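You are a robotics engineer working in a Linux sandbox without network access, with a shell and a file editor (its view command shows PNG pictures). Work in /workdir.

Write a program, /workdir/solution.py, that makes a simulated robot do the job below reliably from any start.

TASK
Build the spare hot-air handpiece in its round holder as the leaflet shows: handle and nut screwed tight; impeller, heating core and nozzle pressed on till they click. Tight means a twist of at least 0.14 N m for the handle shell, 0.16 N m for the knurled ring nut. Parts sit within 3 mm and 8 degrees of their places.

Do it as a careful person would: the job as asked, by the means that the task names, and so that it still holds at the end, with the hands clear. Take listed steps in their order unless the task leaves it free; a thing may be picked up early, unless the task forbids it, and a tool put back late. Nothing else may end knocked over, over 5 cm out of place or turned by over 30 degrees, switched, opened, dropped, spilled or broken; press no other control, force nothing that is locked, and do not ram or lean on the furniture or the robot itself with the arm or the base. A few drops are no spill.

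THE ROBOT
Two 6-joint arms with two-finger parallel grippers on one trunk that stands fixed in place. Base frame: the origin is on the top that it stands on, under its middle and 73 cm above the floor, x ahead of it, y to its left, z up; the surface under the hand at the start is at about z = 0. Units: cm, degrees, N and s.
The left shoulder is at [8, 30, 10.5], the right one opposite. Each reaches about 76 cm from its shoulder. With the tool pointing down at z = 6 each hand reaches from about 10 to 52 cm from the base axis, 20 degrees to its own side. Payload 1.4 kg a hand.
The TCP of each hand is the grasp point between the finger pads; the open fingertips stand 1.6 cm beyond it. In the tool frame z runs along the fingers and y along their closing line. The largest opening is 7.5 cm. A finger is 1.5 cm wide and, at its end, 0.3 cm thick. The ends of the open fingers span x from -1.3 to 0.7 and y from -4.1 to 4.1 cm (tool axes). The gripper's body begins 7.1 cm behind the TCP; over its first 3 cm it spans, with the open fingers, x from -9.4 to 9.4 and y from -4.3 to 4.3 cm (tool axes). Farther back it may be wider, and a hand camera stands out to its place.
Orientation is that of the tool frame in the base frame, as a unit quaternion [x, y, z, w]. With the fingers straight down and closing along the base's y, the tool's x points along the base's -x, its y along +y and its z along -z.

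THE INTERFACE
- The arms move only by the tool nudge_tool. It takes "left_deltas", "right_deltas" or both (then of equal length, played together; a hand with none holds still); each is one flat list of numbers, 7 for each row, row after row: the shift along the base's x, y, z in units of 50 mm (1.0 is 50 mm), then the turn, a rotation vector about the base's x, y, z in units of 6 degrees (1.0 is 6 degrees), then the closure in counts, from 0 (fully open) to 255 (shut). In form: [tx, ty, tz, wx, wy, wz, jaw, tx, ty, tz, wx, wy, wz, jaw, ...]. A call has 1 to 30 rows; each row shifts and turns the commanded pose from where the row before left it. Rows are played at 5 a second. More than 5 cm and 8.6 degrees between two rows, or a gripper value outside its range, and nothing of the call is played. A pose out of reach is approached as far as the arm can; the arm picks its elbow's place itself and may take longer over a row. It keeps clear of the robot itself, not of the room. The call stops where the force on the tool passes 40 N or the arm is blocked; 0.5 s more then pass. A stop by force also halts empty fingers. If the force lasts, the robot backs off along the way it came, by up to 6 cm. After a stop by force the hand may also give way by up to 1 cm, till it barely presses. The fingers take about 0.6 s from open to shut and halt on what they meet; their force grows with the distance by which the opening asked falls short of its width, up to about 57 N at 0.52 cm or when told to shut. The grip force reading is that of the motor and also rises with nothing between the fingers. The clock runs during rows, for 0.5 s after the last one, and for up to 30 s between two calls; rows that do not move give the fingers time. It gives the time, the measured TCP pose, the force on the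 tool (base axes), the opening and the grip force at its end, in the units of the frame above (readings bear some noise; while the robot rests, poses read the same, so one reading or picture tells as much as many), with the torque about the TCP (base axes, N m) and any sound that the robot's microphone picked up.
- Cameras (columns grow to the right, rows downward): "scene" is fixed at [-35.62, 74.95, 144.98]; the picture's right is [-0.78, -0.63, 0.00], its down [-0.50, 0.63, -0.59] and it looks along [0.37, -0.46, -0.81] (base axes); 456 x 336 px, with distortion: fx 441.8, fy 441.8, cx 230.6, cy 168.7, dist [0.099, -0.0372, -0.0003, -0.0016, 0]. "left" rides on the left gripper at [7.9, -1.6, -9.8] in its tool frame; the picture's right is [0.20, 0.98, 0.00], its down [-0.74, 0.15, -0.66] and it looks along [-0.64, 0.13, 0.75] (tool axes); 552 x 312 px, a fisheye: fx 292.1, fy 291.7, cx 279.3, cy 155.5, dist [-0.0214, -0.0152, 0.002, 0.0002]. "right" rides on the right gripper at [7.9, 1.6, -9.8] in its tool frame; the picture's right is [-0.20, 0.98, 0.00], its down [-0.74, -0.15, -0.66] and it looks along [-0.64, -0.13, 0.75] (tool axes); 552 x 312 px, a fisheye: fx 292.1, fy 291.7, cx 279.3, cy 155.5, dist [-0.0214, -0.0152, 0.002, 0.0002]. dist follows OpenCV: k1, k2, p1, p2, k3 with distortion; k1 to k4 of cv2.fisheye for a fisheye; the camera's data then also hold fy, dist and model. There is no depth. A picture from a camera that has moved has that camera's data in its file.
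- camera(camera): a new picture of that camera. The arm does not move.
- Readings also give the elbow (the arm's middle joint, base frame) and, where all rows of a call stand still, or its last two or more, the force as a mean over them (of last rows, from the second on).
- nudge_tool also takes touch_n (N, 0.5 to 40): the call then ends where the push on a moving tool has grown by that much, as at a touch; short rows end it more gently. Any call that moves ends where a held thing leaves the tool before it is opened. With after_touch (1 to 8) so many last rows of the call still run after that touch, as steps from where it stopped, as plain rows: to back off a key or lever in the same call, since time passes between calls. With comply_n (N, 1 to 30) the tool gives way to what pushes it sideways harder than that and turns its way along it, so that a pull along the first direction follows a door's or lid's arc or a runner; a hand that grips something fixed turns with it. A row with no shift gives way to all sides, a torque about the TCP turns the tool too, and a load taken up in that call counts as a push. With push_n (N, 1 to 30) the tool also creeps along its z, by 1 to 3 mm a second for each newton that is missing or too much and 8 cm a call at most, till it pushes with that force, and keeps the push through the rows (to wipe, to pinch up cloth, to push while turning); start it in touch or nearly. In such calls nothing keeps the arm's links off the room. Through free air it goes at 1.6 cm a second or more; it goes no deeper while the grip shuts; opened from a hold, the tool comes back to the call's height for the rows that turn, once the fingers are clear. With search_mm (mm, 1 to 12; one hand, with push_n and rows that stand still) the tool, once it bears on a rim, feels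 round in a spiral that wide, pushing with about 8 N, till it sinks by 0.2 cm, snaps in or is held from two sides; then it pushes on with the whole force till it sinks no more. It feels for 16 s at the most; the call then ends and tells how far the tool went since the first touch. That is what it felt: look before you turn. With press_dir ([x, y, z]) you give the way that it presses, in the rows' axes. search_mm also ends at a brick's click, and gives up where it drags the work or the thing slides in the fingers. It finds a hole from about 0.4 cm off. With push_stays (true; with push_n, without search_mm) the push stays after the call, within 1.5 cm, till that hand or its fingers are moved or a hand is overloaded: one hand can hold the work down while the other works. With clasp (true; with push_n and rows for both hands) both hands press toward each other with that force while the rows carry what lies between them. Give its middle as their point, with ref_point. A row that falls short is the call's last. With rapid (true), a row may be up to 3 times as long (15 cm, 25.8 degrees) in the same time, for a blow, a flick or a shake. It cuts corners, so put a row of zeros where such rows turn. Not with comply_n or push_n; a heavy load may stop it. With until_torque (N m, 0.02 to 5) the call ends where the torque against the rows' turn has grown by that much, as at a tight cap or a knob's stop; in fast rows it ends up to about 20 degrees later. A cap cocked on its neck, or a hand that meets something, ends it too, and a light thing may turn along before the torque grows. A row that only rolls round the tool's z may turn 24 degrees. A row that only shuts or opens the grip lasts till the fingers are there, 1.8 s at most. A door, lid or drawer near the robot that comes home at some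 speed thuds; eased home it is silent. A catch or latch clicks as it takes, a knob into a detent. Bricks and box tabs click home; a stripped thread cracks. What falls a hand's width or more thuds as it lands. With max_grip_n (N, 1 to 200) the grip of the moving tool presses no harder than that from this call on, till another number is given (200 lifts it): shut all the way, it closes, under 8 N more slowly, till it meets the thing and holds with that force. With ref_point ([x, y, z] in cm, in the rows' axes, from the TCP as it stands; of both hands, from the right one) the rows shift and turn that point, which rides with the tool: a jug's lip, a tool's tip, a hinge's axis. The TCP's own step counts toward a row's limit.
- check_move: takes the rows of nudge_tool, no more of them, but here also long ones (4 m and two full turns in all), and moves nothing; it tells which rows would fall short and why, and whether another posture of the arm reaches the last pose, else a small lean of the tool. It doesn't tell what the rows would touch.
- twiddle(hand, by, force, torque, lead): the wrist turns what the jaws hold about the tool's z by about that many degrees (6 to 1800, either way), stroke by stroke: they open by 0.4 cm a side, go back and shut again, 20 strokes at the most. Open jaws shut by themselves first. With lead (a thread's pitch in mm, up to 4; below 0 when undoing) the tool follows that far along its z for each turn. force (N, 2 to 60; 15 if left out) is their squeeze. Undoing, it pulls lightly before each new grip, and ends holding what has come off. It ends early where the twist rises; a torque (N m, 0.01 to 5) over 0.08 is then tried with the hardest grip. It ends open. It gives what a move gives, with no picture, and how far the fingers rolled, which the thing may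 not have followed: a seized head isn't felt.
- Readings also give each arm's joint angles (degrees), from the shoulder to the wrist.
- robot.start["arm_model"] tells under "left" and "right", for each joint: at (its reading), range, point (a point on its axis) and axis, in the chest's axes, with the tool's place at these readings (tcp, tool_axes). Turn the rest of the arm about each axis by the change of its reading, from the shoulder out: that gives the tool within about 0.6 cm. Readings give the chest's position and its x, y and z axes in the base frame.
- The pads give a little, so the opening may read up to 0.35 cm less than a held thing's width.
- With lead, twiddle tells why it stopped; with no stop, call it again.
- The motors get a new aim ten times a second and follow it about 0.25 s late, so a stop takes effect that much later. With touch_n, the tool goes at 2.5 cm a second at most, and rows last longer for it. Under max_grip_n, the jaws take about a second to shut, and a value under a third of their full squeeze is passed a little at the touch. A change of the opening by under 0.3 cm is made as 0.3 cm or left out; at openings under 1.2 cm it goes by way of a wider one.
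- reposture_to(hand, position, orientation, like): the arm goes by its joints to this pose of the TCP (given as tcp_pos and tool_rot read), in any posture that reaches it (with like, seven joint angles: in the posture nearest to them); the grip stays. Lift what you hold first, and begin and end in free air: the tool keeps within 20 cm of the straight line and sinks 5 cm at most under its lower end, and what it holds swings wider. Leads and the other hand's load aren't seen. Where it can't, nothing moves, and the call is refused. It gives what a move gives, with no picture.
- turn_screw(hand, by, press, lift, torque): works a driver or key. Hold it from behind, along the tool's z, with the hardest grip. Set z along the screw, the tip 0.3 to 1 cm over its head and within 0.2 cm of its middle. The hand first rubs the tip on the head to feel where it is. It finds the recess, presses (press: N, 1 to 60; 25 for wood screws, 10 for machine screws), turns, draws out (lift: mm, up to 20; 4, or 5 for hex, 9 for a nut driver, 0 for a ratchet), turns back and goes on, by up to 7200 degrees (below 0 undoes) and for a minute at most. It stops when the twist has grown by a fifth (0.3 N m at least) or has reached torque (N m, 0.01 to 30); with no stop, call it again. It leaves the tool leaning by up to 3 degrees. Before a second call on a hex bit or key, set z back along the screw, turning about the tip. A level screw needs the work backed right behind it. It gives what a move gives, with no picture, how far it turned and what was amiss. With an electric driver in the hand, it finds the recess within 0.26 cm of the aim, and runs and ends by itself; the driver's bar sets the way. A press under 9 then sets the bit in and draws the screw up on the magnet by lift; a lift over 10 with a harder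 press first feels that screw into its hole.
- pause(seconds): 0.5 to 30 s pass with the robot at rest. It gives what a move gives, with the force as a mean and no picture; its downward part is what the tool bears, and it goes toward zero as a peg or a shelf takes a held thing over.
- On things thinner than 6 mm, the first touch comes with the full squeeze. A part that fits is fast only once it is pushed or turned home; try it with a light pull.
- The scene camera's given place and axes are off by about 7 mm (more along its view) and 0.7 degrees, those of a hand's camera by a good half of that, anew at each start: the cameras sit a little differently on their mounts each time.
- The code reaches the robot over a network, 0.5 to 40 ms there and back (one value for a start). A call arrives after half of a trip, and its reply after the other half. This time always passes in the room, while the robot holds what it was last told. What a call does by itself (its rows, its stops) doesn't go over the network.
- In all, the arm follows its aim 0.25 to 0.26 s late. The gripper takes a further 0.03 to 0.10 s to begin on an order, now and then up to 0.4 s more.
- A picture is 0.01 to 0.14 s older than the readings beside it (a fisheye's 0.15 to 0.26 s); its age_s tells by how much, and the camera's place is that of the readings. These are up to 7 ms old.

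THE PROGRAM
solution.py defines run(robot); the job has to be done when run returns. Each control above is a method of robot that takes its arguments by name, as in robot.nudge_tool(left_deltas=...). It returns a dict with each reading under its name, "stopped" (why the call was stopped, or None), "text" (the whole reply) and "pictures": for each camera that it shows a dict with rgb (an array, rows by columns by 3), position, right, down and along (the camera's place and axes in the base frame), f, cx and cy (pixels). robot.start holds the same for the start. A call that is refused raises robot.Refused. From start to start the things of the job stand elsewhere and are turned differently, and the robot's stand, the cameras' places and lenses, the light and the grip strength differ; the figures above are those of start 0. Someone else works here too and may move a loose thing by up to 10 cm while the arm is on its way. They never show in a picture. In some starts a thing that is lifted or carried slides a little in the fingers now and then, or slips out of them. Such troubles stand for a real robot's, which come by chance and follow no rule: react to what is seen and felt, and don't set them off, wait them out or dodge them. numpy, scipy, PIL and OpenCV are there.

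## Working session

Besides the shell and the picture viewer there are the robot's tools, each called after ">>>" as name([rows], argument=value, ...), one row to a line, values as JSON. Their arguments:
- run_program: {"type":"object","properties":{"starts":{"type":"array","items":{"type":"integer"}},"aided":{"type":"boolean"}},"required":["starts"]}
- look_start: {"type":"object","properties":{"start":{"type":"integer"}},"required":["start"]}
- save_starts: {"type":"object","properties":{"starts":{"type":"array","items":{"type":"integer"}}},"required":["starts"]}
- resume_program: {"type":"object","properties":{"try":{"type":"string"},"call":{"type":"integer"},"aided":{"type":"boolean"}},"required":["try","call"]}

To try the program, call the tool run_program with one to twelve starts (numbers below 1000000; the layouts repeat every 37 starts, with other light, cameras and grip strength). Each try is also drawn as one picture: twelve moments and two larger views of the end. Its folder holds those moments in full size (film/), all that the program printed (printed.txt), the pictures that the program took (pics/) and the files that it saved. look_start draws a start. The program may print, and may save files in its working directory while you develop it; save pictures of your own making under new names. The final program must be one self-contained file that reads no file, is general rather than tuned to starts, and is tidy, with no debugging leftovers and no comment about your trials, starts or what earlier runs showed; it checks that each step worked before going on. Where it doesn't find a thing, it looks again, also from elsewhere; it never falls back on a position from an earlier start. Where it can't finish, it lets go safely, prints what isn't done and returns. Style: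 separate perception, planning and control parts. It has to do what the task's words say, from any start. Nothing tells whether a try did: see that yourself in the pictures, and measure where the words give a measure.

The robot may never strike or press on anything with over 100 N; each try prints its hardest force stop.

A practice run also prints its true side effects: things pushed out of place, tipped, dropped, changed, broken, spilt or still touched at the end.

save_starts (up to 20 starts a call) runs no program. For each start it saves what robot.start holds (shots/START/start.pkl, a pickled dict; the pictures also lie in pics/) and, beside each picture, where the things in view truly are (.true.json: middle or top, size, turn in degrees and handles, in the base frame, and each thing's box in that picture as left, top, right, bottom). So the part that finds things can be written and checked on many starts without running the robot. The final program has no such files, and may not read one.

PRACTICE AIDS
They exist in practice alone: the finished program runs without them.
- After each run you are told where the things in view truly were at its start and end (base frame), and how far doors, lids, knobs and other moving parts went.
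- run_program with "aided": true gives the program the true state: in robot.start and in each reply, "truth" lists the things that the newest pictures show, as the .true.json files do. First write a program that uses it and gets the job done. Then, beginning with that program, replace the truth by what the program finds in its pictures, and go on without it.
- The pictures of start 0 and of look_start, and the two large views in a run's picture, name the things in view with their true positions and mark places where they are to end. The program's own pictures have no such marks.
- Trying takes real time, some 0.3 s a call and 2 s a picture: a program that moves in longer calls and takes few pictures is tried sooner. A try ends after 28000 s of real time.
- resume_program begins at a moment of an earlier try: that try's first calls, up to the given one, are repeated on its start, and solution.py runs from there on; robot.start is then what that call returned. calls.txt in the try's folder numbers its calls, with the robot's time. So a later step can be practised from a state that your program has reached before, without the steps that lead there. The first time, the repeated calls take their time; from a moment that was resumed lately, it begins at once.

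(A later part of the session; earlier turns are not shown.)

```bash
cd /workdir; cat src/d_planning.py
```

```text
# ======================================================================================================================
# Planning: the leaflet's steps, grips, viewpoints and routes
# ======================================================================================================================

# Heights of a part's foot: at its mouth it begins to slide on or into its guide, at its rest it stops by itself,
# and at its seat it is home.
Step = namedtuple("Step", "name guide mouth rest seat finish")
STEPS = [
    Step("drum", "holder", 2.8, 0.8, 0.8, None),
    Step("motor", "drum", 2.3, 1.2, 1.2, None),
    Step("damper", "motor", 5.2, 2.2, 2.2, None),
    Step("impeller", "motor", 6.4, 5.42, 5.3, "click"),
    Step("handle", "drum", 4.8, 4.35, 3.85, "screw"),
    Step("sleeve", "handle", 16.05, 8.42, 8.42, None),
    Step("trim", "handle", 16.05, 13.42, 13.42, None),
    Step("core", "handle", 16.95, 16.2, 16.05, "click"),
    Step("mica", "core", 22.45, 17.05, 17.05, None),
    Step("barrel", "mica", 22.05, 16.05, 16.05, None),
    Step("insulator", "barrel", 23.45, 16.3, 16.3, None),
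    Step("nut", "barrel", 23.45, 15.45, 14.97, "screw"),
    Step("guard", "barrel", 23.45, 17.68, 17.68, None),
    Step("nozzle", "barrel", 23.45, 23.2, 22.27, "click"),
]
# The stretch of each part's height where the pads may take it.
WALLS = {"drum": (0, 3.15), "motor": (0, 3.95), "damper": (0, 2.8), "impeller": (0, 1.4), "handle": (4.8, 12.1),
         "sleeve": (0, 5), "trim": (0, 1.2), "core": (1.1, 6.3), "mica": (0, 5), "barrel": (0.3, 7.4),
         "insulator": (0, 0.8), "nut": (0, 2.45), "guard": (0, 3.2), "nozzle": (0, 1.35)}
SKEWS, ROLLS = np.array([0, 16, -16, 32, -32, 46, -46]) * DEG, np.array([0, 7.5]) * DEG
JOINT_ROOM, FINGER_ROOM, BACK_OFF, HOVER = 4 * DEG, 0.8, 5.0, 1.0

LONGEST_LEVER, REGRIP_COST, RELAY_COST = 14, 9, 8


# An arm, its grip, how it comes at the part, and where it brings it. early is None for a relay on the bench,
# else how far above its rest on the stack the part is let go.
Transfer = namedtuple("Transfer", "cost side grip skew gap goal early")


def width_of(name):
    return 2 * SHAPES[name].radius_at(np.mean(WALLS[name]) - 0.1, np.mean(WALLS[name]) + 0.1)


def open_gap(name, room=FINGER_ROOM):
    return min(width_of(name) + 2 * room, OPEN_GAP)


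class World:
    """All that the arms must keep clear of: the bench, the fixtures, the loose parts and what is built so far."""

    def __init__(self):
        self.loose, self.built, self.fixtures = {}, {}, []

    @property
    def bodies(self):
        return list(self.built.values()) + list(self.loose.values())

    @property
    def top(self):
        return max(body.at(body.shape.height)[2] for body in self.built.values())

    def build(self, step, height):
        """Notes that the step's part is on the stack with its foot at this height."""
        guide = self.built[step.guide]
        body = Body(step.name, make_pose(np.r_[guide.foot[:2], height], self.built["holder"].pose[:3, :3]))
        self.built[step.name] = body.expect([0.03, 0.03, 0.04], 0.25 * DEG, 2 * DEG if step.name == "drum" else 1e-3, parent=guide)
        return body

    def distance(self, points, without=(), horizon=3.0):
        """How far points are from the nearest thing; beyond the horizon, things are not looked for."""
        flat = points.reshape(-1, 3)
        columns, distance = flat.T.copy(), np.minimum(flat[:, 2], horizon)
        low, high = columns.min(1) - horizon, columns.max(1) + horizon
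        for thing in [body for body in self.bodies if body.name not in without] + self.fixtures:
            first, last = thing.bounds
            if (first < high).all() and (last > low).all():
                near = np.flatnonzero((columns[1] > first[1] - horizon) & (columns[1] < last[1] + horizon))
                for i in (0, 2):
                    near = near[np.abs(columns[i, near] - (first[i] + last[i]) / 2) < (last[i] - first[i]) / 2 + horizon]
                distance[near] = np.minimum(distance[near], thing.distance(flat[near]))
        return distance.reshape(points.shape[:-1])


class Skin:
    """Points on a hand, in tool axes, in patches; each patch needs a least room."""

    def __init__(self, side, gap):
        pieces = [(to_world(frame, hull.skin), need) for frame in finger_frames(gap)
                  for hull, need in ((FINGER_TIP, 0.12), (FINGER_ROOT, 0.3))]
        pieces += [(hull.skin, 0.7) for hull in (HAND_BODY, HAND_WRIST, CAMERA_STALK, CAMERA_HEAD[side])]
        patches = []
        while pieces:
            points, need = pieces.pop()
            if len(points) > 16:
                pieces += [(half, need) for half in np.array_split(points[points[:, np.ptp(points, axis=0).argmax()].argsort()], 2)]
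            else:
                spans = np.linalg.norm(points[:, None] - points, axis=2).max(1)
                patches.append((np.resize(points, (16, 3)), need, points[spans.argmin()], spans.min()))
        self.points, self.needs, self.middles, self.radii = (np.array(column) for column in zip(*patches))

    def room(self, world, tools, least, enough, without=()):
        """The room at each patch for many tool poses: exact between least and enough, if no other patch has less."""
        apart = world.distance(to_world(tools, self.middles), without, (self.radii + enough).max())
        unsure = (apart - self.radii < enough) & (apart >= least).all(1, keepdims=True)
        pose, patch = np.nonzero(unsure)
        if len(pose):
            apart[unsure] = world.distance(to_world(tools[pose], self.points[patch]), without, np.max(enough)).min(1)
        return np.minimum(apart, enough)


@functools.lru_cache(None)
def hand_skin(side, gap):
    return Skin(side, gap)


def hand_spheres(tools, side):
    y = CAMERA_MOUNT[side][1, 3]
    return to_world(tools, np.array([(-4.4, 0, -18), (-4.4, 0, -13), (8, y, -10.6), (3, 0, -11), (-1, 0, 0)] + [
        (x, s * y, z) for x, y, z in ((-1.5, 2.8, -8), (-7, 2.8, -8), (-2, 3, -3.5), (0, 2, 0)) for s in (1, -1)]))


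def arm_spheres(calibration, q):
    frames = calibration.frames(q)
    return np.concatenate([link_spheres(frames), hand_spheres(frames[..., 6, :, :], calibration.side)], -2)


def arms_apart(spheres, other):
    """The room between an arm (many postures) and the spheres of the other arm."""
    squares = (spheres ** 2).sum(-1)[..., None] + (other ** 2).sum(-1) - 2 * spheres @ other.T
    return np.sqrt(np.maximum(squares.min((-1, -2)), 0)) - 2 * LINK_RADIUS


def body_room(calibration, q, tools):
    """How much nearer the hand could come to its own base, upper arm or trunk before the robot holds it back."""
    base, spheres = calibration.chain.base, hand_spheres(tools, calibration.side)
    room = np.minimum(spheres[..., 0].min(1) - 2, 3.0)
    near = np.linalg.norm(spheres - base - 10 * EZ, axis=2).min(1) < 19
    points = to_world(tools[near], hand_skin(calibration.side, OPEN_GAP).points[:, ::3].reshape(-1, 3))
    shoulder, elbow = np.moveaxis(calibration.chain.frames(q[near])[:, 1:3, None, :3, 3], 1, 0)
    along = np.clip(((points - shoulder) * unit(elbow - shoulder)).sum(2, keepdims=True), 0, None)
    from_arm = np.linalg.norm(points - shoulder - along * unit(elbow - shoulder), axis=2) - 4.4
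    from_base = Block(make_pose(base), (0, 6, 3)).distance(points) - 5.2
    room[near] = np.minimum(room[near], np.minimum(from_arm, from_base).min(1))
    return room


def posture_cost(calibration, tools):
    """What it costs to hold these tool poses: infinite out of reach, little with all joints far from their ends."""
    q = calibration.solve(tools)
    room = np.minimum(calibration.chain.room(q), 78 * DEG - np.abs(q[:, 4]))
    near = np.full(len(q), -1.0)
    near[room > JOINT_ROOM] = body_room(calibration, q[room > JOINT_ROOM], tools[room > JOINT_ROOM])
    cost = (np.maximum(16 * DEG - room, 0) / (8 * DEG)) ** 2 + (q[:, 4] / (50 * DEG)) ** 2 + (q[:, 5] / (140 * DEG)) ** 2
    return np.where(near > 0, cost + 2 * np.maximum(1.8 - near, 0) ** 2, np.inf)


def press_cost(calibration, tools):
    """What it costs to press straight down in these poses: infinite where the wrist would give way too far."""
    chain, q = calibration.chain, calibration.solve(tools)
    levers = chain.levers(q, EZ)
    at_wrist = np.linalg.norm(levers[..., 3:], axis=-1)
    possible = (chain.room(q + 26 * levers / chain.STIFFNESS) > DEG) & (at_wrist < LONGEST_LEVER)
    return np.where(possible, 15 * chain.softness(q, EZ), np.inf)


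def crowding_cost(world, side, tools, gap, without):
    """What it costs to have the hand at these poses: infinite in touch with something, nothing in the open."""
    skin = hand_skin(side, round(gap, 1))
    ratio = (skin.room(world, tools, skin.needs, 3 * skin.needs, without) / skin.needs).min(1)
    return np.where(ratio >= 1, 0.6 * (3 - ratio) ** 2, np.inf)


def backed_off(tools, distance):
    return shifted(tools, -distance * tools[..., :3, 2])


def on_finger(points, margin):
    """Whether points (tool axes), seen along the closing line, lie within the fingers' outline grown by margin."""
    x, z = points[..., 0], points[..., 2]
    return (z < 1.56 + margin) & (x < 0.58 + margin) & (x > -0.67 - 0.855 * (1.55 - z) - 1.3 * margin)


@functools.lru_cache(None)
def grips_of(name):
    """Tool poses in the part's frame that pinch its wall, and their costs: less for a longer line of contact."""
    shape, (low, high) = Shape(PROFILES[name]), WALLS[name]
    wall = np.arange(low + 0.025, high, 0.05)[:, None] * EZ
    wider = [(x * np.sqrt(r * r - width_of(name) ** 2 / 4), 0, h) for h in np.arange(0, shape.height, 0.1)
             for r in [shape.radius_at(h - 0.05, h + 0.05)] if r > width_of(name) / 2 + 0.15 for x in (-1, 0, 1)]
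    heights = np.arange(high - 0.6, max(low - 1.0, -0.1), -0.4 if high - low < 3.5 else -0.8)
    pitches, depths = np.r_[0:91:10, 105, 120, 140], np.linspace(0.5, 1.25, 2 if high - low > 1.3 else 4)
    hand = hand_skin("left", round(open_gap(name), 1))
    grips, costs = [], []
    for pitch, height, depth in itertools.product(np.unique([pitches, -pitches]), heights, depths):
        grip = make_pose(rotation=about(1, -pitch * DEG) @ TOOL_DOWN) @ make_pose(-depth * EZ)
        grip = shifted(grip, (height - to_world(grip, FINGER_TIP.corners[:2])[:, 2].min()) * EZ)
        lines = [to_local(grip, wall + error * EX) for error in (-0.15, 0.15)]
        contact = 0.05 * min((on_finger(line, 0) & (line[:, 2] > -1)).sum() for line in lines)
        clear = not (wider and on_finger(to_local(grip, np.array(wider)), 0.3).any())
        if contact >= 0.3 and clear and (shape.distance(to_world(grip, hand.points)).T > 1.3 * hand.needs).all():
            grips.append(grip)
            costs.append(3 * max(1.5 - contact, 0) ** 2 + 0.3 * abs(pitch) / 90)
    return np.array(grips), np.array(costs)


def path_cost(world, calibration, mask, stations, without=()):
    """The cost of passing these (tool poses, opening) stations, for the entries of the mask; no opening: reach only."""
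    posture, crowding = np.where(mask, 0.0, np.inf), np.zeros(mask.shape)
    for tools, gap in stations:
        left = np.isfinite(posture + crowding)
        posture[left] = np.maximum(posture[left], posture_cost(calibration, tools[left]))
        left = np.isfinite(posture + crowding)
        if gap is not None and left.any():
            crowding[left] = np.maximum(crowding[left], crowding_cost(world, calibration.side, tools[left], gap, without))
    return posture + crowding


def bench_costs(world, calibration, name, tools, gap, mask=True):
    """The cost of taking a part from the bench, or setting it down, at each of these tool poses."""
    mask = mask & (tools[..., 2, 2] < -0.5) & (np.abs(tools[..., 2, 1]) < 0.3)
    stations = [(tools, gap), (backed_off(tools, 2), gap), (backed_off(tools, BACK_OFF), gap), (shifted(tools, 4 * EZ), None)]
    return path_cost(world, calibration, mask, stations, [name]) + 6 * tools[..., 2, 1] ** 2


def skewed(tools, skew):
    """Tool poses turned about the upright through their fingertips. Closing there turns a lying part into the grip."""
    tips = backed_off(tools, -0.8)[..., :3, 3]
    return make_pose(tips, about(2, skew)) @ make_pose(-tips) @ tools


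def pick_costs(world, calibration, body, mask):
    """For each grip and spin, the cost of taking a part from the bench, and the (skew, roll, opening) to come at it with."""
    name, lying = body.name, abs(body.axis[2]) < 0.6
    ways, costs = [], []
    for skew, roll, room in itertools.product(SKEWS if lying else [0], ROLLS if lying else [0], (FINGER_ROOM, 0.5)):
        gap = min(open_gap(name, room) / np.cos(skew) + 2.5 * abs(np.tan(skew)), OPEN_GAP)
        extra = 12 * (skew != 0) + 20 * abs(skew) + 3 * (roll != 0) + 12 * (FINGER_ROOM - room)
        tools = skewed(body.pose @ make_pose(rotation=about(2, roll)) @ SPINS @ grips_of(name)[0][:, None], skew)
        costs.append(extra + bench_costs(world, calibration, name, tools, gap, mask & (np.min(costs or [np.inf], 0) > extra + 2)))
        ways.append((skew, roll, gap))
    return np.min(costs, 0), np.array(ways)[np.argmin(costs, 0)]


def rest_pose(world, step):
    return shifted(world.built["holder"].pose, step.rest * EZ)


def place_costs(world, calibration, step, mask):
    """For each grip and spin, the cost of putting the part on the stack, and how far above its rest it is let go."""
    width = width_of(step.name)
    tools = rest_pose(world, step) @ SPINS @ grips_of(step.name)[0][:, None]
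    pressing = np.zeros(tools.shape[:2])
    if step.finish == "click":
        pressing = np.minimum(press_cost(calibration, tools), REGRIP_COST if step.mouth - step.rest > 0.5 else np.inf)
    above = shifted(tools, (world.top + HOVER - step.rest) * EZ)
    base = path_cost(world, calibration, mask & np.isfinite(pressing), [(above, width), (shifted(above, 0.7 * EZ), None)],
                     without=[step.name])
    best, early = np.full(base.shape, np.inf), np.zeros(base.shape)
    for height in [h for h in (0, 0.3, 0.6, 1.0, 1.5, 2.5, 3.5) if h < 0.7 * (step.mouth - step.rest)]:
        low, gap = shifted(tools, height * EZ), open_gap(step.name, 0.45)
        stations = [(low, width), (low, gap), (backed_off(low, 2), gap), (backed_off(low, BACK_OFF), gap),
                    (shifted(low, (above - low)[..., :3, 3] / 2), width)]
        cost = 2.5 * height + np.maximum(base, path_cost(world, calibration, best > base + 2.5 * height, stations,
                                                         without=[step.name]))
        early, best = np.where(cost < best, height, early), np.minimum(cost, best)
    return best + pressing, early


def free_spots(world, name, count=4):
    """Places on the bench near the holder where there is room to set a part down."""
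    holder = world.built["holder"].foot
    grid = holder + box_corners(np.arange(-19, 12, 2), np.arange(-26, 27, 2), [0])
    room = [np.hypot(*(grid - body.middle)[:, :2].T) - body.shape.reach for body in world.bodies if body.name != name]
    room = np.min(room + [block.distance(grid + h * EZ) - 1 for block in world.fixtures for h in (2, 10)], 0)
    worth = np.minimum(room, 9) - 0.12 * np.linalg.norm(grid - holder * (0.9, 0.5, 0), axis=1)
    worth[room < SHAPES[name].reach + 1] = -np.inf
    spots = []
    while len(spots) < count and np.isfinite(worth.max()):
        spots.append(grid[worth.argmax()])
        worth[np.linalg.norm(grid - spots[-1], axis=1) < 10] = -np.inf
    return spots


class Relay:
    """A part set down on a free spot, standing or lying, so that it can be taken again with another grip or hand."""

    def __init__(self, world, calibrations, name, spot, lying):
        grips, index = grips_of(name)[0], np.arange(len(SPINS))
        self.columns = (index[:, None] * (not lying) + index) % len(SPINS)
        settled = [resting(name, lying_tilt(name)) @ SPINS[roll] for roll in (0, 12)] if lying else [np.eye(4)]
        leaning = [resting(name, lean * DEG) for lean in (10, -10, 20, -20, 30, -30)] if name == "nozzle" and not lying else []
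        self.poses, self.costs = {}, {}
        for move, choices in (("take", settled), ("put", settled + leaning)):
            steepness = np.minimum(-(np.array(choices) @ grips[:, None])[..., 2, 2], 0.75)
            self.poses[move] = make_pose(spot) @ SPINS @ np.array(choices)[steepness.argmax(1), None]
            self.costs[move] = self.costs["take"] if move == "put" and not leaning else {
                side: bench_costs(world, calibration, name, self.poses[move] @ grips[:, None], open_gap(name))
                for side, calibration in calibrations.items()}

    def pose(self, grip, spin, end):
        return self.poses["put"][grip, self.columns[spin, end]]

    def by_heading(self, move, side):
        """Costs by grip, by the grip's spin on the part, and by the part's heading on the spot."""
        return self.costs[move][side][:, self.columns]

    def onward(self, ahead):
        """From what lies ahead of each grip and spin once the part is taken again, the same for setting it down here."""
        taken = np.min([(self.by_heading("take", side) + costs[..., None]).min((0, 1)) for side, costs in ahead.items()], 0)
        return {side: self.by_heading("put", side) + taken + RELAY_COST for side in ahead}


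class Transfers:
    """The search for a loose part's next move. With a generator the costs are shaken, to avoid a move that went wrong."""

    def __init__(self, world, calibrations, name, generator=None):
        self.world, self.calibrations, self.name = world, calibrations, name
        self.grips, self.grip_costs = grips_of(name)
        self.clear = np.abs(SPINS[:, 1, 0]) < (0.72 if name == "drum" else 2)
        self.shake = 0 if generator is None else generator.uniform(0, 4, (len(self.grips), len(SPINS)))
        self.picks = {side: pick_costs(world, calibration, world.loose[name], self.clear)
                      for side, calibration in calibrations.items()}
        self.ahead = dict.fromkeys(calibrations, np.inf)
        self.best = Transfer(np.inf, *[None] * 6)

    def consider(self, side, costs, goal, early=None):
        """Takes in the costs, by grip, spin and heading, of what may follow a pick; goal gives the part's pose for them."""
        picks, ways = self.picks[side]
        self.ahead[side] = np.minimum(self.ahead[side], costs.min(2) + self.grip_costs[:, None])
        total = (picks + self.shake + self.grip_costs[:, None])[..., None] + costs
        grip, spin, end = np.unravel_index(total.argmin(), total.shape)
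        if total[grip, spin, end] < self.best.cost:
            skew, roll, gap = ways[grip, spin]
            spun = make_pose(rotation=about(2, roll)) @ SPINS[spin]
            self.best = Transfer(total[grip, spin, end], side, spun @ self.grips[grip], skew, gap,
                                 goal(grip, spin, end) @ inverse(spun), None if early is None else early[grip, end])

    def consider_stack(self, step, within_reach):
        """Considers the grips that can, or those that cannot, be had on the part as it lies."""
        for side, calibration in self.calibrations.items():
            grips = np.isfinite(self.picks[side][0]).any(1) == within_reach
            places, early = place_costs(self.world, calibration, step, grips[:, None] & self.clear)
            self.consider(side, np.where(np.eye(len(SPINS)) + (self.name != "drum"), places[:, None], np.inf),
                          lambda grip, spin, end: rest_pose(self.world, step) @ SPINS[end], early)

    def consider_relays(self, relays):
        for relay, onward in [(relay, relay.onward(self.ahead)) for relay in relays]:
            for side, costs in onward.items():
                self.consider(side, costs, relay.pose)

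    def relays(self, lying):
        return [Relay(self.world, self.calibrations, self.name, spot, lying) for spot in free_spots(self.world, self.name)]

    def to_stack(self, step):
        """The move to the stack, or to the first of up to two relays that open a way there."""
        self.consider_stack(step, True)
        if self.best.cost > RELAY_COST + 7:
            self.consider_stack(step, False)
            relays = self.relays(False)
            self.consider_relays(relays)
            if self.best.cost > 2 * RELAY_COST + 7:
                self.consider_relays(relays + self.relays(True))
        return self.best

    def aside(self):
        """The move to any free spot."""
        self.ahead = dict.fromkeys(self.ahead, np.zeros((len(self.grips), len(SPINS))))
        self.consider_relays(self.relays(abs(self.world.loose[self.name].axis[2]) < 0.6))
        return self.best


def plan_strokes(world, calibrations, body):
    """How to screw a part on: the cost, the arm, and its tool poses in the part's frame from a stroke's start to its end."""
    grips, grip_costs = grips_of(body.name)
    tools, gap, plans = body.pose @ SPINS @ grips[:, None], open_gap(body.name, 0.55), []
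    for side, calibration in calibrations.items():
        stations = [(shifted(tools, -0.3 * EZ), gap), (backed_off(tools, 2), gap), (backed_off(tools, BACK_OFF), gap)]
        costs = path_cost(world, calibration, tools[..., 2, 2] < -0.2, stations, [body.name])
        for count in range(3, 10):
            spans = (np.arange(len(SPINS))[:, None] - np.arange(count)) % len(SPINS)
            rolls = np.abs(np.diff(calibration.solve(tools)[..., 5][:, spans], axis=2)).max(2)
            total = np.where(rolls < 1, costs[:, spans].mean(2) + grip_costs[:, None] + 24 / count, np.inf)
            grip, first = np.unravel_index(total.argmin(), total.shape)
            plans.append((total[grip, first], side, SPINS[spans[first]] @ grips[grip]))
    return min(plans, key=lambda plan: plan[0])


def plan_press(world, calibrations, body):
    """How to press a part home with a stiff arm: the cost, the arm, and its tool pose in the part's frame."""
    grips, grip_costs = grips_of(body.name)
    tools, gap, plans = body.pose @ SPINS @ grips[:, None], open_gap(body.name, 0.55), []
    for side, calibration in calibrations.items():
        stations = [(shifted(tools, -0.2 * EZ), gap), (backed_off(tools, 2), gap), (backed_off(tools, 3.5), gap)]
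        costs = path_cost(world, calibration, tools[..., 2, 2] < -0.2, stations, [body.name])
        total = costs + grip_costs[:, None] + press_cost(calibration, tools)
        grip, spin = np.unravel_index(total.argmin(), total.shape)
        plans.append((total[grip, spin], side, SPINS[spin] @ grips[grip]))
    return min(plans, key=lambda plan: plan[0])


def viewpoints(calibration, target, distances, elevations):
    """Reachable tool poses whose camera has the target in the clear part of its picture, with their costs and eyes."""
    grid = np.array(list(itertools.product(np.arange(24) * 15, elevations, np.arange(18) * 20, (-22, 0, 22)))) * DEG
    toward = about(2, grid[:, 0]) @ about(1, np.pi / 2 + grid[:, 1])
    rotation = toward @ about(2, grid[:, 2]) @ about(0, -9 * DEG) @ about(1, grid[:, 3])
    cameras = np.concatenate([make_pose(target - d * toward[:, :, 2], rotation) for d in distances])
    tools = cameras @ inverse(calibration.mount)
    cost = posture_cost(calibration, tools) + 0.2 * np.tile(grid[:, 3] != 0, len(distances))
    reachable = np.isfinite(cost)
    return tools[reachable], cost[reachable], cameras[reachable, :3, 3]


def room_for(world, calibration, q, gap, other, load=None):
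    """The room round an arm in these postures: from the things, from the other arm's spheres, and round its load."""
    frames = calibration.frames(q)
    tools, links = frames[:, 6], link_spheres(frames)
    room = hand_skin(calibration.side, round(gap, 1)).room(world, tools, 0, 3.5).min(1)
    room = np.minimum(room, world.distance(links[:, 5:], horizon=7).min(1) - LINK_RADIUS + 1)
    if load is not None:
        room = np.minimum(room, world.distance(to_world(tools, load), horizon=3.5).min(1))
    room = np.minimum(room, body_room(calibration, q, tools) + 2.0)
    return np.minimum(room, arms_apart(np.concatenate([links, hand_spheres(tools, calibration.side)], 1), other) - 1)


JOINT_LEVERS = np.array([40, 35, 30, 24, 20, 13.0])


def way(a, b):
    return np.linalg.norm((b - a) * JOINT_LEVERS, axis=-1)


def between(a, b, spacing):
    return a + (b - a) * np.linspace(0, 1, int(way(a, b) / spacing) + 2)[:, None]


def via_postures(calibration, start, goal, count, generator):
    """Postures that a route may pass: its ends and blends of them, raised, drawn in or backed off."""
    share = generator.choice([0.0, 1.0, 0.25, 0.5, 0.75], (count, 1), p=[0.29, 0.29, 0.14, 0.14, 0.14])
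    tools = calibration.tool(start + share * (goal - start))
    outward = unit((tools[:, :3, 3] - calibration.chain.base) * (1, 1, 0))
    size, up, out, back, lean = generator.uniform((0.1, -3, -20, 0, -0.4), (1, 22, 6, 10, 0.8), (count, 5)).T[..., None]
    shift = up * EZ + out * outward - back * tools[:, :3, 2] + generator.normal(0, 5, (count, 1)) * np.cross(EZ, outward)
    q = calibration.solve(make_pose(tools[:, :3, 3] + size * shift, turn(size * lean * np.cross(outward, EZ)) @ tools[:, :3, :3]))
    return q[(calibration.chain.room(q) > JOINT_ROOM) & (np.abs(q[:, 4]) < 75 * DEG)]


def plan_route(room, calibration, start, goal):
    """Corners, in joint angles, of a free route; near its ends it may be as close to things as the ends are."""
    ends, generator = np.array([start, goal]), np.random.default_rng(0)
    end_room = np.minimum(room(ends) - 0.25, 2.0)

    def free(q):
        return room(q) > np.minimum((end_room + 0.12 * way(q[:, None], ends)).min(1), margin)

    def open_way(a, b):
        return free(between(a, b, 1.5)).all()

    trees = [[[start]], [[goal]]]
    for count, margin in ((150, 2.5), (300, 2.0), (600, 1.3)):
        if open_way(start, goal):
            return ends
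        vias = via_postures(calibration, start, goal, count, generator)
        for via in sorted(vias[free(vias)], key=lambda q: way(start, q) + way(q, goal)):
            reached = []
            for tree in trees:
                branches = tree[:1] + sorted(tree[1:], key=lambda branch: way(branch[-1], via))[:2]
                reached += next(([branch + [via]] for branch in branches if open_way(branch[-1], via)), [])
                tree += reached[-1:] if reached and reached[-1][0] is tree[0][0] else []
            if len(reached) == 2:
                rest, corners = reached[0][1:] + reached[1][-2::-1], [start]
                while rest:
                    last = next(i for i in reversed(range(len(rest))) if i == 0 or open_way(corners[-1], rest[i]))
                    corners, rest = corners + [rest[last]], rest[last + 1:]
                return np.array(corners)
    return None


def plan_view(world, calibration, q_now, gap, target, others, hands=(), across=None, distances=(17, 21, 26, 31, 37),
              elevations=(5, 18, 32, 46)):
    """Postures, best first, from which an arm's camera sees the target.

    others are spheres to keep clear of, hands the (tool, opening, side) of a hand that may hide the target,
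    and across is a direction that the line of sight should be square to.
    """
    tools, cost, eyes = viewpoints(calibration, target, distances, elevations)
    sight, q = unit(target - eyes), calibration.solve(tools)
    cost = cost + np.linalg.norm(target - eyes, axis=1) / 7 + way(q_now, q) / 100
    if across is not None:
        cost = cost + 7 * (sight @ unit(across)) ** 2
    order = np.argsort(cost)[:1500]
    order = order[room_for(world, calibration, q[order], gap, others) > 3.2][:60]
    ring = target + 1.2 * np.vstack([heading(np.arange(6) * np.pi / 3) + h * EZ for h in (-0.5, 0.5)])
    for i in order:
        hidden = hand_hides(tools[i], gap, eyes[i], ring, 0.1)
        for tool, opening, side in hands:
            hidden |= hand_hides(tool, opening, eyes[i], ring, 0.1, side)
        cost[i] += 6 * hidden.mean()
    return q[order[np.argsort(cost[order])]]


def parked(calibration):
    """The posture of an arm that is not needed: drawn in, high, and turned a little outward."""
    outward = np.sign(calibration.chain.base[1]) * 20 * DEG
    return calibration.solve(make_pose(calibration.chain.base + 21 * heading(outward) + 20 * EZ,
                                       about(2, outward) @ about(1, -22 * DEG) @ TOOL_DOWN))


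# The first look round, for the left arm: each pass has the base joint's stations and the other five joints (degrees).
PASSES = [((70, 35, 0, -35, -68), (-7, 6, -12, 0, 0)),
          ((-48, -20, 8, 36, 64, 92), (-20, 34, -19, -44, 72)),
          ((50, 25, 0, -25, -50, -74), (4, 14, -23, 47, -85))]
# Until they have been seen, parts may stand anywhere on the bench, and a leaflet anywhere along its back.
UNSEEN = [Block(make_pose((40, 0, 0)), (36, 90, 13.5)),
          Block(make_pose((39, 0, 0), about(1, 27 * DEG)) @ make_pose((10, 0, 15)), (10, 90, 15))]


def sweep(side):
    """The postures from which an arm first looks at the bench."""
    mirror = np.array([-1, 1, 1, 1, -1, -1]) if side == "right" else 1
    return np.array([(station, *joints) for stations, joints in PASSES for station in stations]) * mirror * DEG


def raised(calibration, tool):
    """A pose straight above a tool that points down, high enough to be over any part, and leaning so that it is in reach."""
    outward = unit((tool[:3, 3] - calibration.chain.base) * (1, 1, 0))
    return nudged(tool, np.r_[max(19 - tool[2, 3], 0) * EZ - 3 * outward, 22 * DEG * np.cross(outward, EZ)])
```

```bash
cd /workdir; cat src/e_control.py src/f_job.py
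```

```text
# ======================================================================================================================
# Control: the arms, and the job done with them
# ======================================================================================================================

class Setback(Exception):
    """A move or a step did not turn out as planned."""


class Arm:
    """One arm: its newest readings, and moves that aim at true poses."""

    BACKLASH = np.array([0.12, 0, 0, 0.05, 0.04, 0]) * DEG

    def __init__(self, rig, side):
        self.rig, self.side = rig, side
        chain = Chain(rig.robot.start["arm_model"][side], np.array([0, 0, rig.robot.start["chest position"][2]]))
        self.chain, self.calibration = chain, Calibration(chain, side)
        self.motors, self.command, self.slack, self.jaw = None, None, np.zeros(6), 0.0
        self.held = self.grip = self.free_lead = None

    def read(self, reply):
        rotation = Rotation.from_quat(reply[self.side + "_tool_rot"]).as_matrix()
        self.reading = make_pose(reply[self.side + "_tcp_pos"], rotation)
        self.passes(self.chain.solve(self.reading))
        self.gap = reply[self.side + "_finger_gap"]
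        self.force, self.torque = (np.array(reply[self.side + key]) for key in ("_contact_force", "_wrist_torque"))

    def passes(self, motors):
        """The joints trail their motors by the backlash, on the side that they came from."""
        if self.motors is not None:
            self.slack = np.clip(self.slack - (motors - self.motors), -self.BACKLASH, self.BACKLASH)
        self.motors = motors

    @property
    def q(self):
        return self.motors + self.slack

    @property
    def tool(self):
        return self.calibration.tool(self.q)

    @property
    def lead(self):
        """How far the command is ahead of the motors: the joints are springs, so this is what pushes."""
        return self.command - self.motors

    @property
    def load(self):
        """The pose of the held part."""
        return self.tool @ inverse(self.grip)

    @property
    def push(self):
        """The force with which the fingertips press down, counted from the last tare."""
        return (self.lead - self.free_lead) @ self.chain.levers(self.motors, EZ) / self.chain.softness(self.motors, EZ)

    def tare(self):
        self.free_lead = self.lead

    def lead_for(self, push):
        """The further lead that makes the fingertips press straight down with this force."""
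        return push * self.chain.levers(self.motors, EZ) / self.chain.STIFFNESS

    def relax(self):
        """Takes off whatever push has built up since the last tare."""
        count = int(np.linalg.norm((self.lead - self.free_lead) * JOINT_LEVERS) / 1.5) + 1
        self.play([self.motors] * count, rests=1, lead=self.free_lead)

    def play(self, postures, rests=0, lead=None, **options):
        """Plays one row for each posture, then so many rows at rest. The lead stays, or changes evenly to a new one."""
        leads = np.linspace(self.lead, self.lead if lead is None else lead, len(postures) + 1)[1:]
        commands = np.vstack([self.command, np.reshape(postures, (-1, 6)) + leads])
        commands = np.vstack([commands] + [commands[-1]] * rests)
        poses = self.chain.tool(commands)
        twists = [twist_between(a, b) for a, b in zip(poses, poses[1:])]
        for first in range(0, len(twists), 30):
            rows = [float(x) for twist in twists[first:first + 30] for x in (*twist[:3] / 5, *twist[3:] / (6 * DEG), self.jaw)]
            for posture in postures[first:first + 30][:-1]:
                self.passes(posture)
            reply = self.rig.call("nudge_tool", **{self.side + "_deltas": rows}, **options)
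            self.command = self.motors if reply["stopped"] else commands[min(first + 30, len(twists))]
            if reply["stopped"]:
                break
        return reply

    def follow(self, corners, speed=1.0):
        """Moves through these postures in free air, starting and ending gently."""
        dense = np.vstack([between(a, b, 0.3) for a, b in zip([self.motors] + list(corners[1:-1]), corners[1:])])
        tools = self.chain.tool(dense)
        turns = np.linalg.norm(tools[1:, :3, :3] - tools[:-1, :3, :3], axis=(1, 2)) / np.sqrt(2)
        steps = np.maximum(np.linalg.norm(np.diff(tools[:, :3, 3], axis=0), axis=1) / 4.0, turns / (7.5 * DEG))
        length = np.r_[0, np.cumsum(steps + 1e-6)] / speed
        count = int(length[-1]) + 3
        pace = np.minimum(np.minimum(np.arange(count), np.arange(count)[::-1]) + 1, 3)
        stations = np.cumsum(pace) / pace.sum() * length[-1]
        reply = self.play(np.stack([np.interp(stations, length, joint) for joint in dense.T], 1))
        if reply["stopped"]:
            raise Setback(f"the {self.side} arm was stopped on its way: {reply['stopped']}")

    def trace(self, tools, **options):
        """Moves the tool through these true poses, one a row."""
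        postures = self.calibration.solve(np.array(tools)) - self.calibration.solve(self.tool) + self.motors
        if self.chain.room(postures).min() < min(0.5 * DEG, self.chain.room(self.motors) - 0.5 * DEG):
            raise Setback(f"a pose is out of the {self.side} arm's reach")
        return self.play(postures, **options)

    def slide(self, tool, step=1.5, **options):
        """Moves the tool straight to a true pose, by at most step a row."""
        start = self.tool
        twist = twist_between(start, tool)
        count = int(max(np.linalg.norm(twist[:3]) / step, np.linalg.norm(twist[3:]) / (5 * DEG))) + 1
        return self.trace([nudged(start, twist * (i + 1) / count) for i in range(count)], **options)

    def circle(self, centre, angle, **options):
        """Takes the tool round an upright axis."""
        angles = np.linspace(0, angle, int(abs(angle) / (7 * DEG)) + 2)[1:]
        return self.trace(make_pose(centre, about(2, angles)) @ make_pose(-centre) @ self.tool, **options)

    def settle(self, tool, tolerance=0.1, point=np.zeros(3), tries=8):
        """Corrects the pose until a point (tool axes) is within the tolerance of its place; height counts half."""
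        for _ in range(tries):
            now = self.tool
            miss = (to_world(tool, point) - to_world(now, point))[0] * (1, 1, 0.5)
            if np.linalg.norm(miss) < tolerance and np.linalg.norm(twist_between(now, tool)[3:]) < 0.5 * DEG + 4 * DEG * tolerance:
                return True
            if self.slide(tool)["stopped"]:
                break
        return False

    def open_to(self, gap):
        self.jaw = float(np.clip(255 * (1 - gap / OPEN_GAP), 0, 255))
        return self.play([], rests=2)

    def shut(self, force):
        self.jaw = 255.0
        return self.play([], rests=4, max_grip_n=force)


class Rig:
    """The robot: its two arms, their cameras, and the calls that reach it."""

    def __init__(self, robot):
        self.robot, self.sounds = robot, []
        self.arms = {side: Arm(self, side) for side in SIDES}
        for arm in self.arms.values():
            arm.read(robot.start)
            arm.command = arm.motors
            arm.tare()
        self.calibrations = {side: arm.calibration for side, arm in self.arms.items()}

    def call(self, control, **arguments):
        reply = getattr(self.robot, control)(**arguments)
        for arm in self.arms.values():
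            arm.read(reply)
        self.sounds += [line for line in reply["text"].splitlines() if line.startswith("heard")]
        return reply

    def other(self, arm):
        return self.arms[SIDES[arm.side == SIDES[0]]]

    def picture(self, arm):
        other = self.other(arm)
        data = self.robot.camera(camera=arm.side)["pictures"][arm.side]
        return Picture(data, arm.calibration, arm.gap, arm.slack, (other.calibration, other.q, other.gap))


GRIP_FORCE = {"drum": 25, "motor": 25, "damper": 15, "impeller": 25, "handle": 40, "sleeve": 15, "trim": 20, "core": 30,
              "mica": 15, "barrel": 25, "insulator": 15, "nut": 25, "guard": 20, "nozzle": 30}
# The pads slip at about 0.4 N m under the screwing grip, which makes it a torque limiter.
SCREWING_GRIP, TIGHT_TORQUE, PRESSING_GRIP, HARDEST_PRESS = 25, 0.28, 50, 32
# Where to try next, relative to the place seen, when a part lands on a rim.
PECKS = np.vstack([np.zeros((2, 3)), 0.1 * heading(np.arange(6) * 2.1 + np.arange(6) // 3), 0.2 * heading(np.arange(8) * 2.36)])


class Job:
    """The steps of the leaflet, each done by sight and checked."""

    def __init__(self, robot):
        self.rig, self.world = Rig(robot), World()
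        self.arms = self.rig.arms

    def note(self, *words):
        pass

    def travel(self, arm, goals):
        """Takes the arm to the first of these postures to which there is a free route."""
        other = self.rig.other(arm)
        spheres = arm_spheres(other.calibration, other.q)
        load = None if arm.held is None else to_world(inverse(arm.grip), arm.held.shape.skin())
        for goal in np.atleast_2d(goals)[:4]:
            corners = plan_route(lambda q: room_for(self.world, arm.calibration, q, arm.gap, spheres, load),
                                 arm.calibration, arm.q, goal)
            if corners is not None:
                return arm.follow(corners)
        raise Setback(f"there is no free way for the {arm.side} arm")

    def park(self, arm):
        goal = parked(arm.calibration)
        if np.abs(arm.q - goal).max() > 3 * DEG:
            self.travel(arm, goal)

    def approach(self, arm, tool, gap, distance=BACK_OFF):
        """Brings the open hand to stand off from a grip, and takes a picture from there."""
        self.park(self.rig.other(arm))
        self.travel(arm, arm.calibration.solve(backed_off(tool, distance)))
        arm.open_to(gap)
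        return self.rig.picture(arm)

    def close_in(self, arm, tool):
        """Slides the open fingers round a part."""
        arm.slide(backed_off(tool, 1.8), touch_n=10)
        arm.settle(backed_off(tool, 1.6), 0.15)
        arm.tare()
        arm.slide(backed_off(tool, 0.3), 0.5, touch_n=10)
        arm.settle(tool, 0.06)

    def pinch(self, arm, name, force):
        arm.shut(force)
        if not -0.45 < arm.gap - width_of(name) < 0.2:
            raise Setback(f"the fingers did not close on the {name}")

    def take(self, arm, body, plan):
        grip = plan.grip
        picture = self.approach(arm, skewed(body.pose @ grip, plan.skew), plan.gap)
        before = body.pose
        body.expect([0.3, 0.3, 0.03], [0.3 * DEG, 0.3 * DEG, 5 * DEG], 5 * DEG if body.name == "drum" else 1e-3)
        adjust([picture], [body], [b for b in self.world.bodies if b is not body], play=1.5)
        self.note("take", body.name, picture, body, twist_between(before, body.pose))
        seen = arm.tool @ inverse(picture.tool) @ body.pose
        self.close_in(arm, skewed(seen @ grip, plan.skew))
        self.pinch(arm, body.name, GRIP_FORCE[body.name])
        in_hand = inverse(skewed(arm.tool, -plan.skew)) @ seen
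        in_hand[:3, :3] = swing(in_hand[:3, 2], unit(in_hand[:3, 2] * (1, 0, 1))) @ in_hand[:3, :3]
        in_hand[1, 3] = 0
        arm.held, arm.grip = self.world.loose.pop(body.name), inverse(in_hand)
        self.note("gripped", arm.gap, width_of(body.name), twist_between(seen @ grip, arm.tool))
        arm.slide(shifted(arm.tool, 3.5 * EZ), 1.0)

    def set_down(self, arm, plan):
        """Sets the held part down on the bench."""
        part, tool = arm.held, plan.goal @ plan.grip
        self.travel(arm, arm.calibration.solve(shifted(tool, 3.5 * EZ)))
        tool = shifted(tool, (0.1 - lowest_point(part.name, tool @ inverse(arm.grip))[2]) * EZ)
        arm.slide(shifted(tool, 0.6 * EZ), 0.8, touch_n=10)
        arm.settle(tool, 0.1)
        part.pose = settled(part.name, arm.load)
        self.world.loose[part.name] = part
        self.let_go(arm, part.name, room=FINGER_ROOM)

    def watch(self, arm, tools, target):
        """Brings the other hand's camera to where it sees the target from the side while the arm works there."""
        watcher = self.rig.other(arm)
        spheres = np.vstack([arm_spheres(arm.calibration, arm.calibration.solve(tool)) for tool in tools])
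        eye = (tools[0] @ arm.calibration.mount)[:3, 3]
        self.travel(watcher, plan_view(self.world, watcher.calibration, watcher.q, watcher.gap, target, spheres,
                                       [(tools[0], arm.gap, arm.side)], (target - eye) * (1, 1, 0)))

    def measure(self, arm, step):
        """Finds the held part and the stack in both cameras. Gives the guide's pose as the arm's readings would have it."""
        pictures = [self.rig.picture(arm), self.rig.picture(self.rig.other(arm))]
        own, part, (holder, *stack) = pictures[0], arm.held, self.world.built.values()
        part.pose = own.tool @ inverse(arm.grip)
        for picture in pictures:
            register(picture, [holder] + stack, [part])
        part.pose = own.tool @ inverse(arm.grip)
        find_in_hand(pictures, part, own.tool, stack)
        part.expect([0.15, 0.03, 0.15], [0.7 * DEG, 3 * DEG, 0.7 * DEG], 2 * DEG if part.name == "drum" else 1e-3,
                    own.tool[:3, :3], own.tool[:3, 3], own)
        adjust(pictures, [part] + stack, [holder] + list(self.world.loose.values()), (2, 1.5, 1, 1), play=2)
        arm.grip = inverse(part.pose) @ own.tool
        self.note("measure", part.name, pictures, part, self.world.built[step.guide])
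        return arm.tool @ inverse(own.tool) @ self.world.built[step.guide].pose

    def aim(self, arm, step, guide, height):
        """The tool pose that has the held part's foot at this height on the guide's axis."""
        now = arm.load
        rotation = guide[:3, :3] if step.name == "drum" else swing(now[:3, 2], guide[:3, 2]) @ now[:3, :3]
        return make_pose(guide[:3, 3] + guide[:3, 2] * (height - guide[2, 3]) / guide[2, 2], rotation) @ arm.grip

    def hover(self, arm, step, guide, height, tolerance):
        arm.settle(self.aim(arm, step, guide, height), tolerance, inverse(arm.grip)[:3, 3])

    def bring(self, arm, step, plan):
        """Carries the held part over the stack, and lines it up just above its mouth."""
        above = self.world.top + HOVER
        tools = [shifted(plan.goal, (h - step.rest) * EZ) @ arm.grip for h in (step.mouth + 0.4, above, step.rest)]
        self.travel(arm, arm.calibration.solve(tools[1]))
        self.watch(arm, tools + [backed_off(tools[2], BACK_OFF)], self.world.built["holder"].at(step.mouth + 0.2))
        guide = self.measure(arm, step)
        self.hover(arm, step, guide, above - 0.2, 0.1)
        arm.slide(self.aim(arm, step, guide, step.mouth + 0.6), 0.6, touch_n=8)
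        self.hover(arm, step, guide, step.mouth + 0.4, 0.06)

    def descend(self, arm, step, guide, goal):
        """Lowers the held part along the guide until it is at the goal or meets resistance."""
        arm.tare()
        for _ in range(30):
            height = arm.load[2, 3]
            entering = height > step.mouth - 0.5
            if height < goal + 0.05 or arm.push > (1.5 if height < step.rest + 0.2 else 2.5 if entering else 5):
                break
            stride = 0.5 if entering or arm.push > 1.5 else 1.5
            if arm.slide(self.aim(arm, step, guide, max(height - stride, goal - 0.15)), 0.5, rests=1)["stopped"]:
                break
        self.note("   down", arm.load[2, 3], to_local(guide, arm.load[:3, 3])[:2] * 10, arm.push, arm.force)
        arm.relax()

    def lower(self, arm, step, early):
        """Slides the held part home; where it lands on an edge, lifts it, looks again and tries a little to the side."""
        height = step.mouth
        for peck in PECKS:
            guide = shifted(self.measure(arm, step), peck)
            self.hover(arm, step, guide, height + 0.25, 0.04)
            self.descend(arm, step, guide, step.rest + (early or -0.3))
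            height = arm.load[2, 3]
            if height < step.rest + early + 0.25:
                return
            self.hover(arm, step, guide, height + 0.4, 0.1)
        raise Setback(f"the {step.name} does not slide home")

    def let_go(self, arm, name, distance=BACK_OFF, room=0.45):
        arm.open_to(open_gap(name, room))
        arm.held = None
        arm.slide(backed_off(arm.tool, distance), 1.0)

    def height_on_stack(self, arm, step):
        """How high the step's part sits, as the cameras see it against the rest of the stack."""
        pictures = [self.rig.picture(self.rig.other(arm)), self.rig.picture(arm)]
        part = self.world.built[step.name]
        holder, *rest = [body for body in self.world.built.values() if body is not part]
        for picture in pictures:
            register(picture, [holder] + rest, [part])
        rises = np.arange(step.seat - 0.3, step.mouth + 0.3, 0.05) - part.foot[2]
        best_pose(pictures, part, shifted(part.pose, rises[:, None] * part.axis), 0.04 * np.minimum(np.abs(rises), 1), rest)
        part.expect([0.04, 0.04, 0.3], 1 * DEG, 3 * DEG if part.name == "drum" else 1e-3, parent=part.parent)
        adjust(pictures, rest + [part], [holder], (2, 1.5, 1), play=2)
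        self.note("measure", step.name + "_done", pictures, part, part.parent)
        return part.foot[2]

    def regrip(self, arm, body, grip, distance):
        """Puts the open fingers round a part on the stack. Gives its pose as the arm's readings would have it."""
        picture = self.approach(arm, body.pose @ grip, open_gap(body.name, 0.55), distance)
        holder, *stack = self.world.built.values()
        register(picture, [holder] + stack)
        adjust([picture], stack, [holder], (2, 1.5, 1), play=2)
        self.note("take", body.name, picture, body, np.zeros(6))
        seen = arm.tool @ inverse(picture.tool) @ make_pose(body.foot, swing(body.axis, EZ) @ body.pose[:3, :3])
        self.close_in(arm, seen @ grip)
        return seen

    def press(self, step):
        """Presses a part straight down, harder and harder, until it clicks."""
        body = self.world.built[step.name]
        cost, side, grip = plan_press(self.world, self.rig.calibrations, body)
        self.note("PRESS", cost, side, (body.pose @ grip)[:3, 2])
        if not np.isfinite(cost):
            raise Setback(f"no hand can press the {step.name}")
        arm = self.arms[side]
        self.regrip(arm, body, grip, 3.5)
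        self.push_home(arm, step)
        return arm

    def push_home(self, arm, step):
        self.pinch(arm, step.name, PRESSING_GRIP)
        arm.tare()
        start, self.rig.sounds = arm.tool, []
        for _ in range(HARDEST_PRESS // 3):
            sunk = start[2, 3] - arm.tool[2, 3]
            drift = arm.calibration.solve(shifted(start, -sunk * EZ)) - arm.calibration.solve(arm.tool)
            reply = arm.play([arm.motors + 0.7 * drift] * 2, rests=2, lead=arm.lead + arm.lead_for(3))
            self.note("   press", twist_between(start, arm.tool), arm.push, arm.force)
            if self.rig.sounds or reply["stopped"] or sunk > 1.5:
                break
        arm.relax()
        clicked = any("snap" in sound or "click" in sound for sound in self.rig.sounds)
        self.let_go(arm, step.name, 3.5)
        if not clicked:
            raise Setback(f"the {step.name} did not click")

    def screw(self, step):
        """Turns a part clockwise, stroke by stroke, until the pads slip on it."""
        body = self.world.built[step.name]
        cost, side, grips = plan_strokes(self.world, self.rig.calibrations, body)
        self.note("STROKES", cost, side, len(grips), (body.pose @ grips[0])[:3, 2])
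        if not np.isfinite(cost):
            raise Setback(f"no hand can turn the {step.name}")
        arm, span, tight = self.arms[side], (len(grips) - 1) * 15 * DEG, 0
        seen = self.regrip(arm, body, grips[0], BACK_OFF)
        for stroke in range(int(5 * 2 * np.pi / span)):
            self.pinch(arm, step.name, SCREWING_GRIP)
            arm.tare()
            arm.circle(seen[:3, 3], -span / (1 + tight), rests=3, lead=arm.lead + arm.lead_for(2))
            self.note("   stroke", stroke, arm.torque, arm.force, arm.gap, arm.tool[2, 3])
            tight = (tight + 1) * (arm.torque[2] > TIGHT_TORQUE)
            arm.relax()
            if tight == 2:
                return self.let_go(arm, step.name) or arm
            arm.open_to(open_gap(step.name, 0.55))
            start = shifted(seen, -min(0.2 * (stroke + 1) * span / (2 * np.pi), 0.3) * EZ) @ grips[0]
            arm.circle(seen[:3, 3], wrap(azimuth(start[:3, 1]) - azimuth(arm.tool[:3, 1])))
            arm.settle(start, 0.1)
        raise Setback(f"the {step.name} does not come tight")

    def put_on(self, step):
        plan = plan_transfer(self.world, self.rig.calibrations, step)
        self.note("PLAN", step.name, plan.cost, plan.side, plan.early, plan.grip[:3, 3], plan.grip[:3, 2])
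        arm = self.arms[plan.side]
        self.take(arm, self.world.loose[step.name], plan.grip)
        self.bring(arm, step, plan)
        self.lower(arm, step, plan.early)
        self.world.build(step, step.rest)
        self.let_go(arm, step.name)
        return arm

    def do(self, step):
        arm = self.put_on(step)
        self.note("HEIGHT", self.height_on_stack(arm, step), step.rest)
        self.world.build(step, step.rest)
        if step.finish:
            arm = self.press(step) if step.finish == "click" else self.screw(step)
            self.world.build(step, step.seat)
            self.watch(arm, [arm.tool], self.world.built[step.name].foot)
            self.note("HEIGHT", self.height_on_stack(arm, step), step.seat)
            self.world.build(step, step.seat)
```

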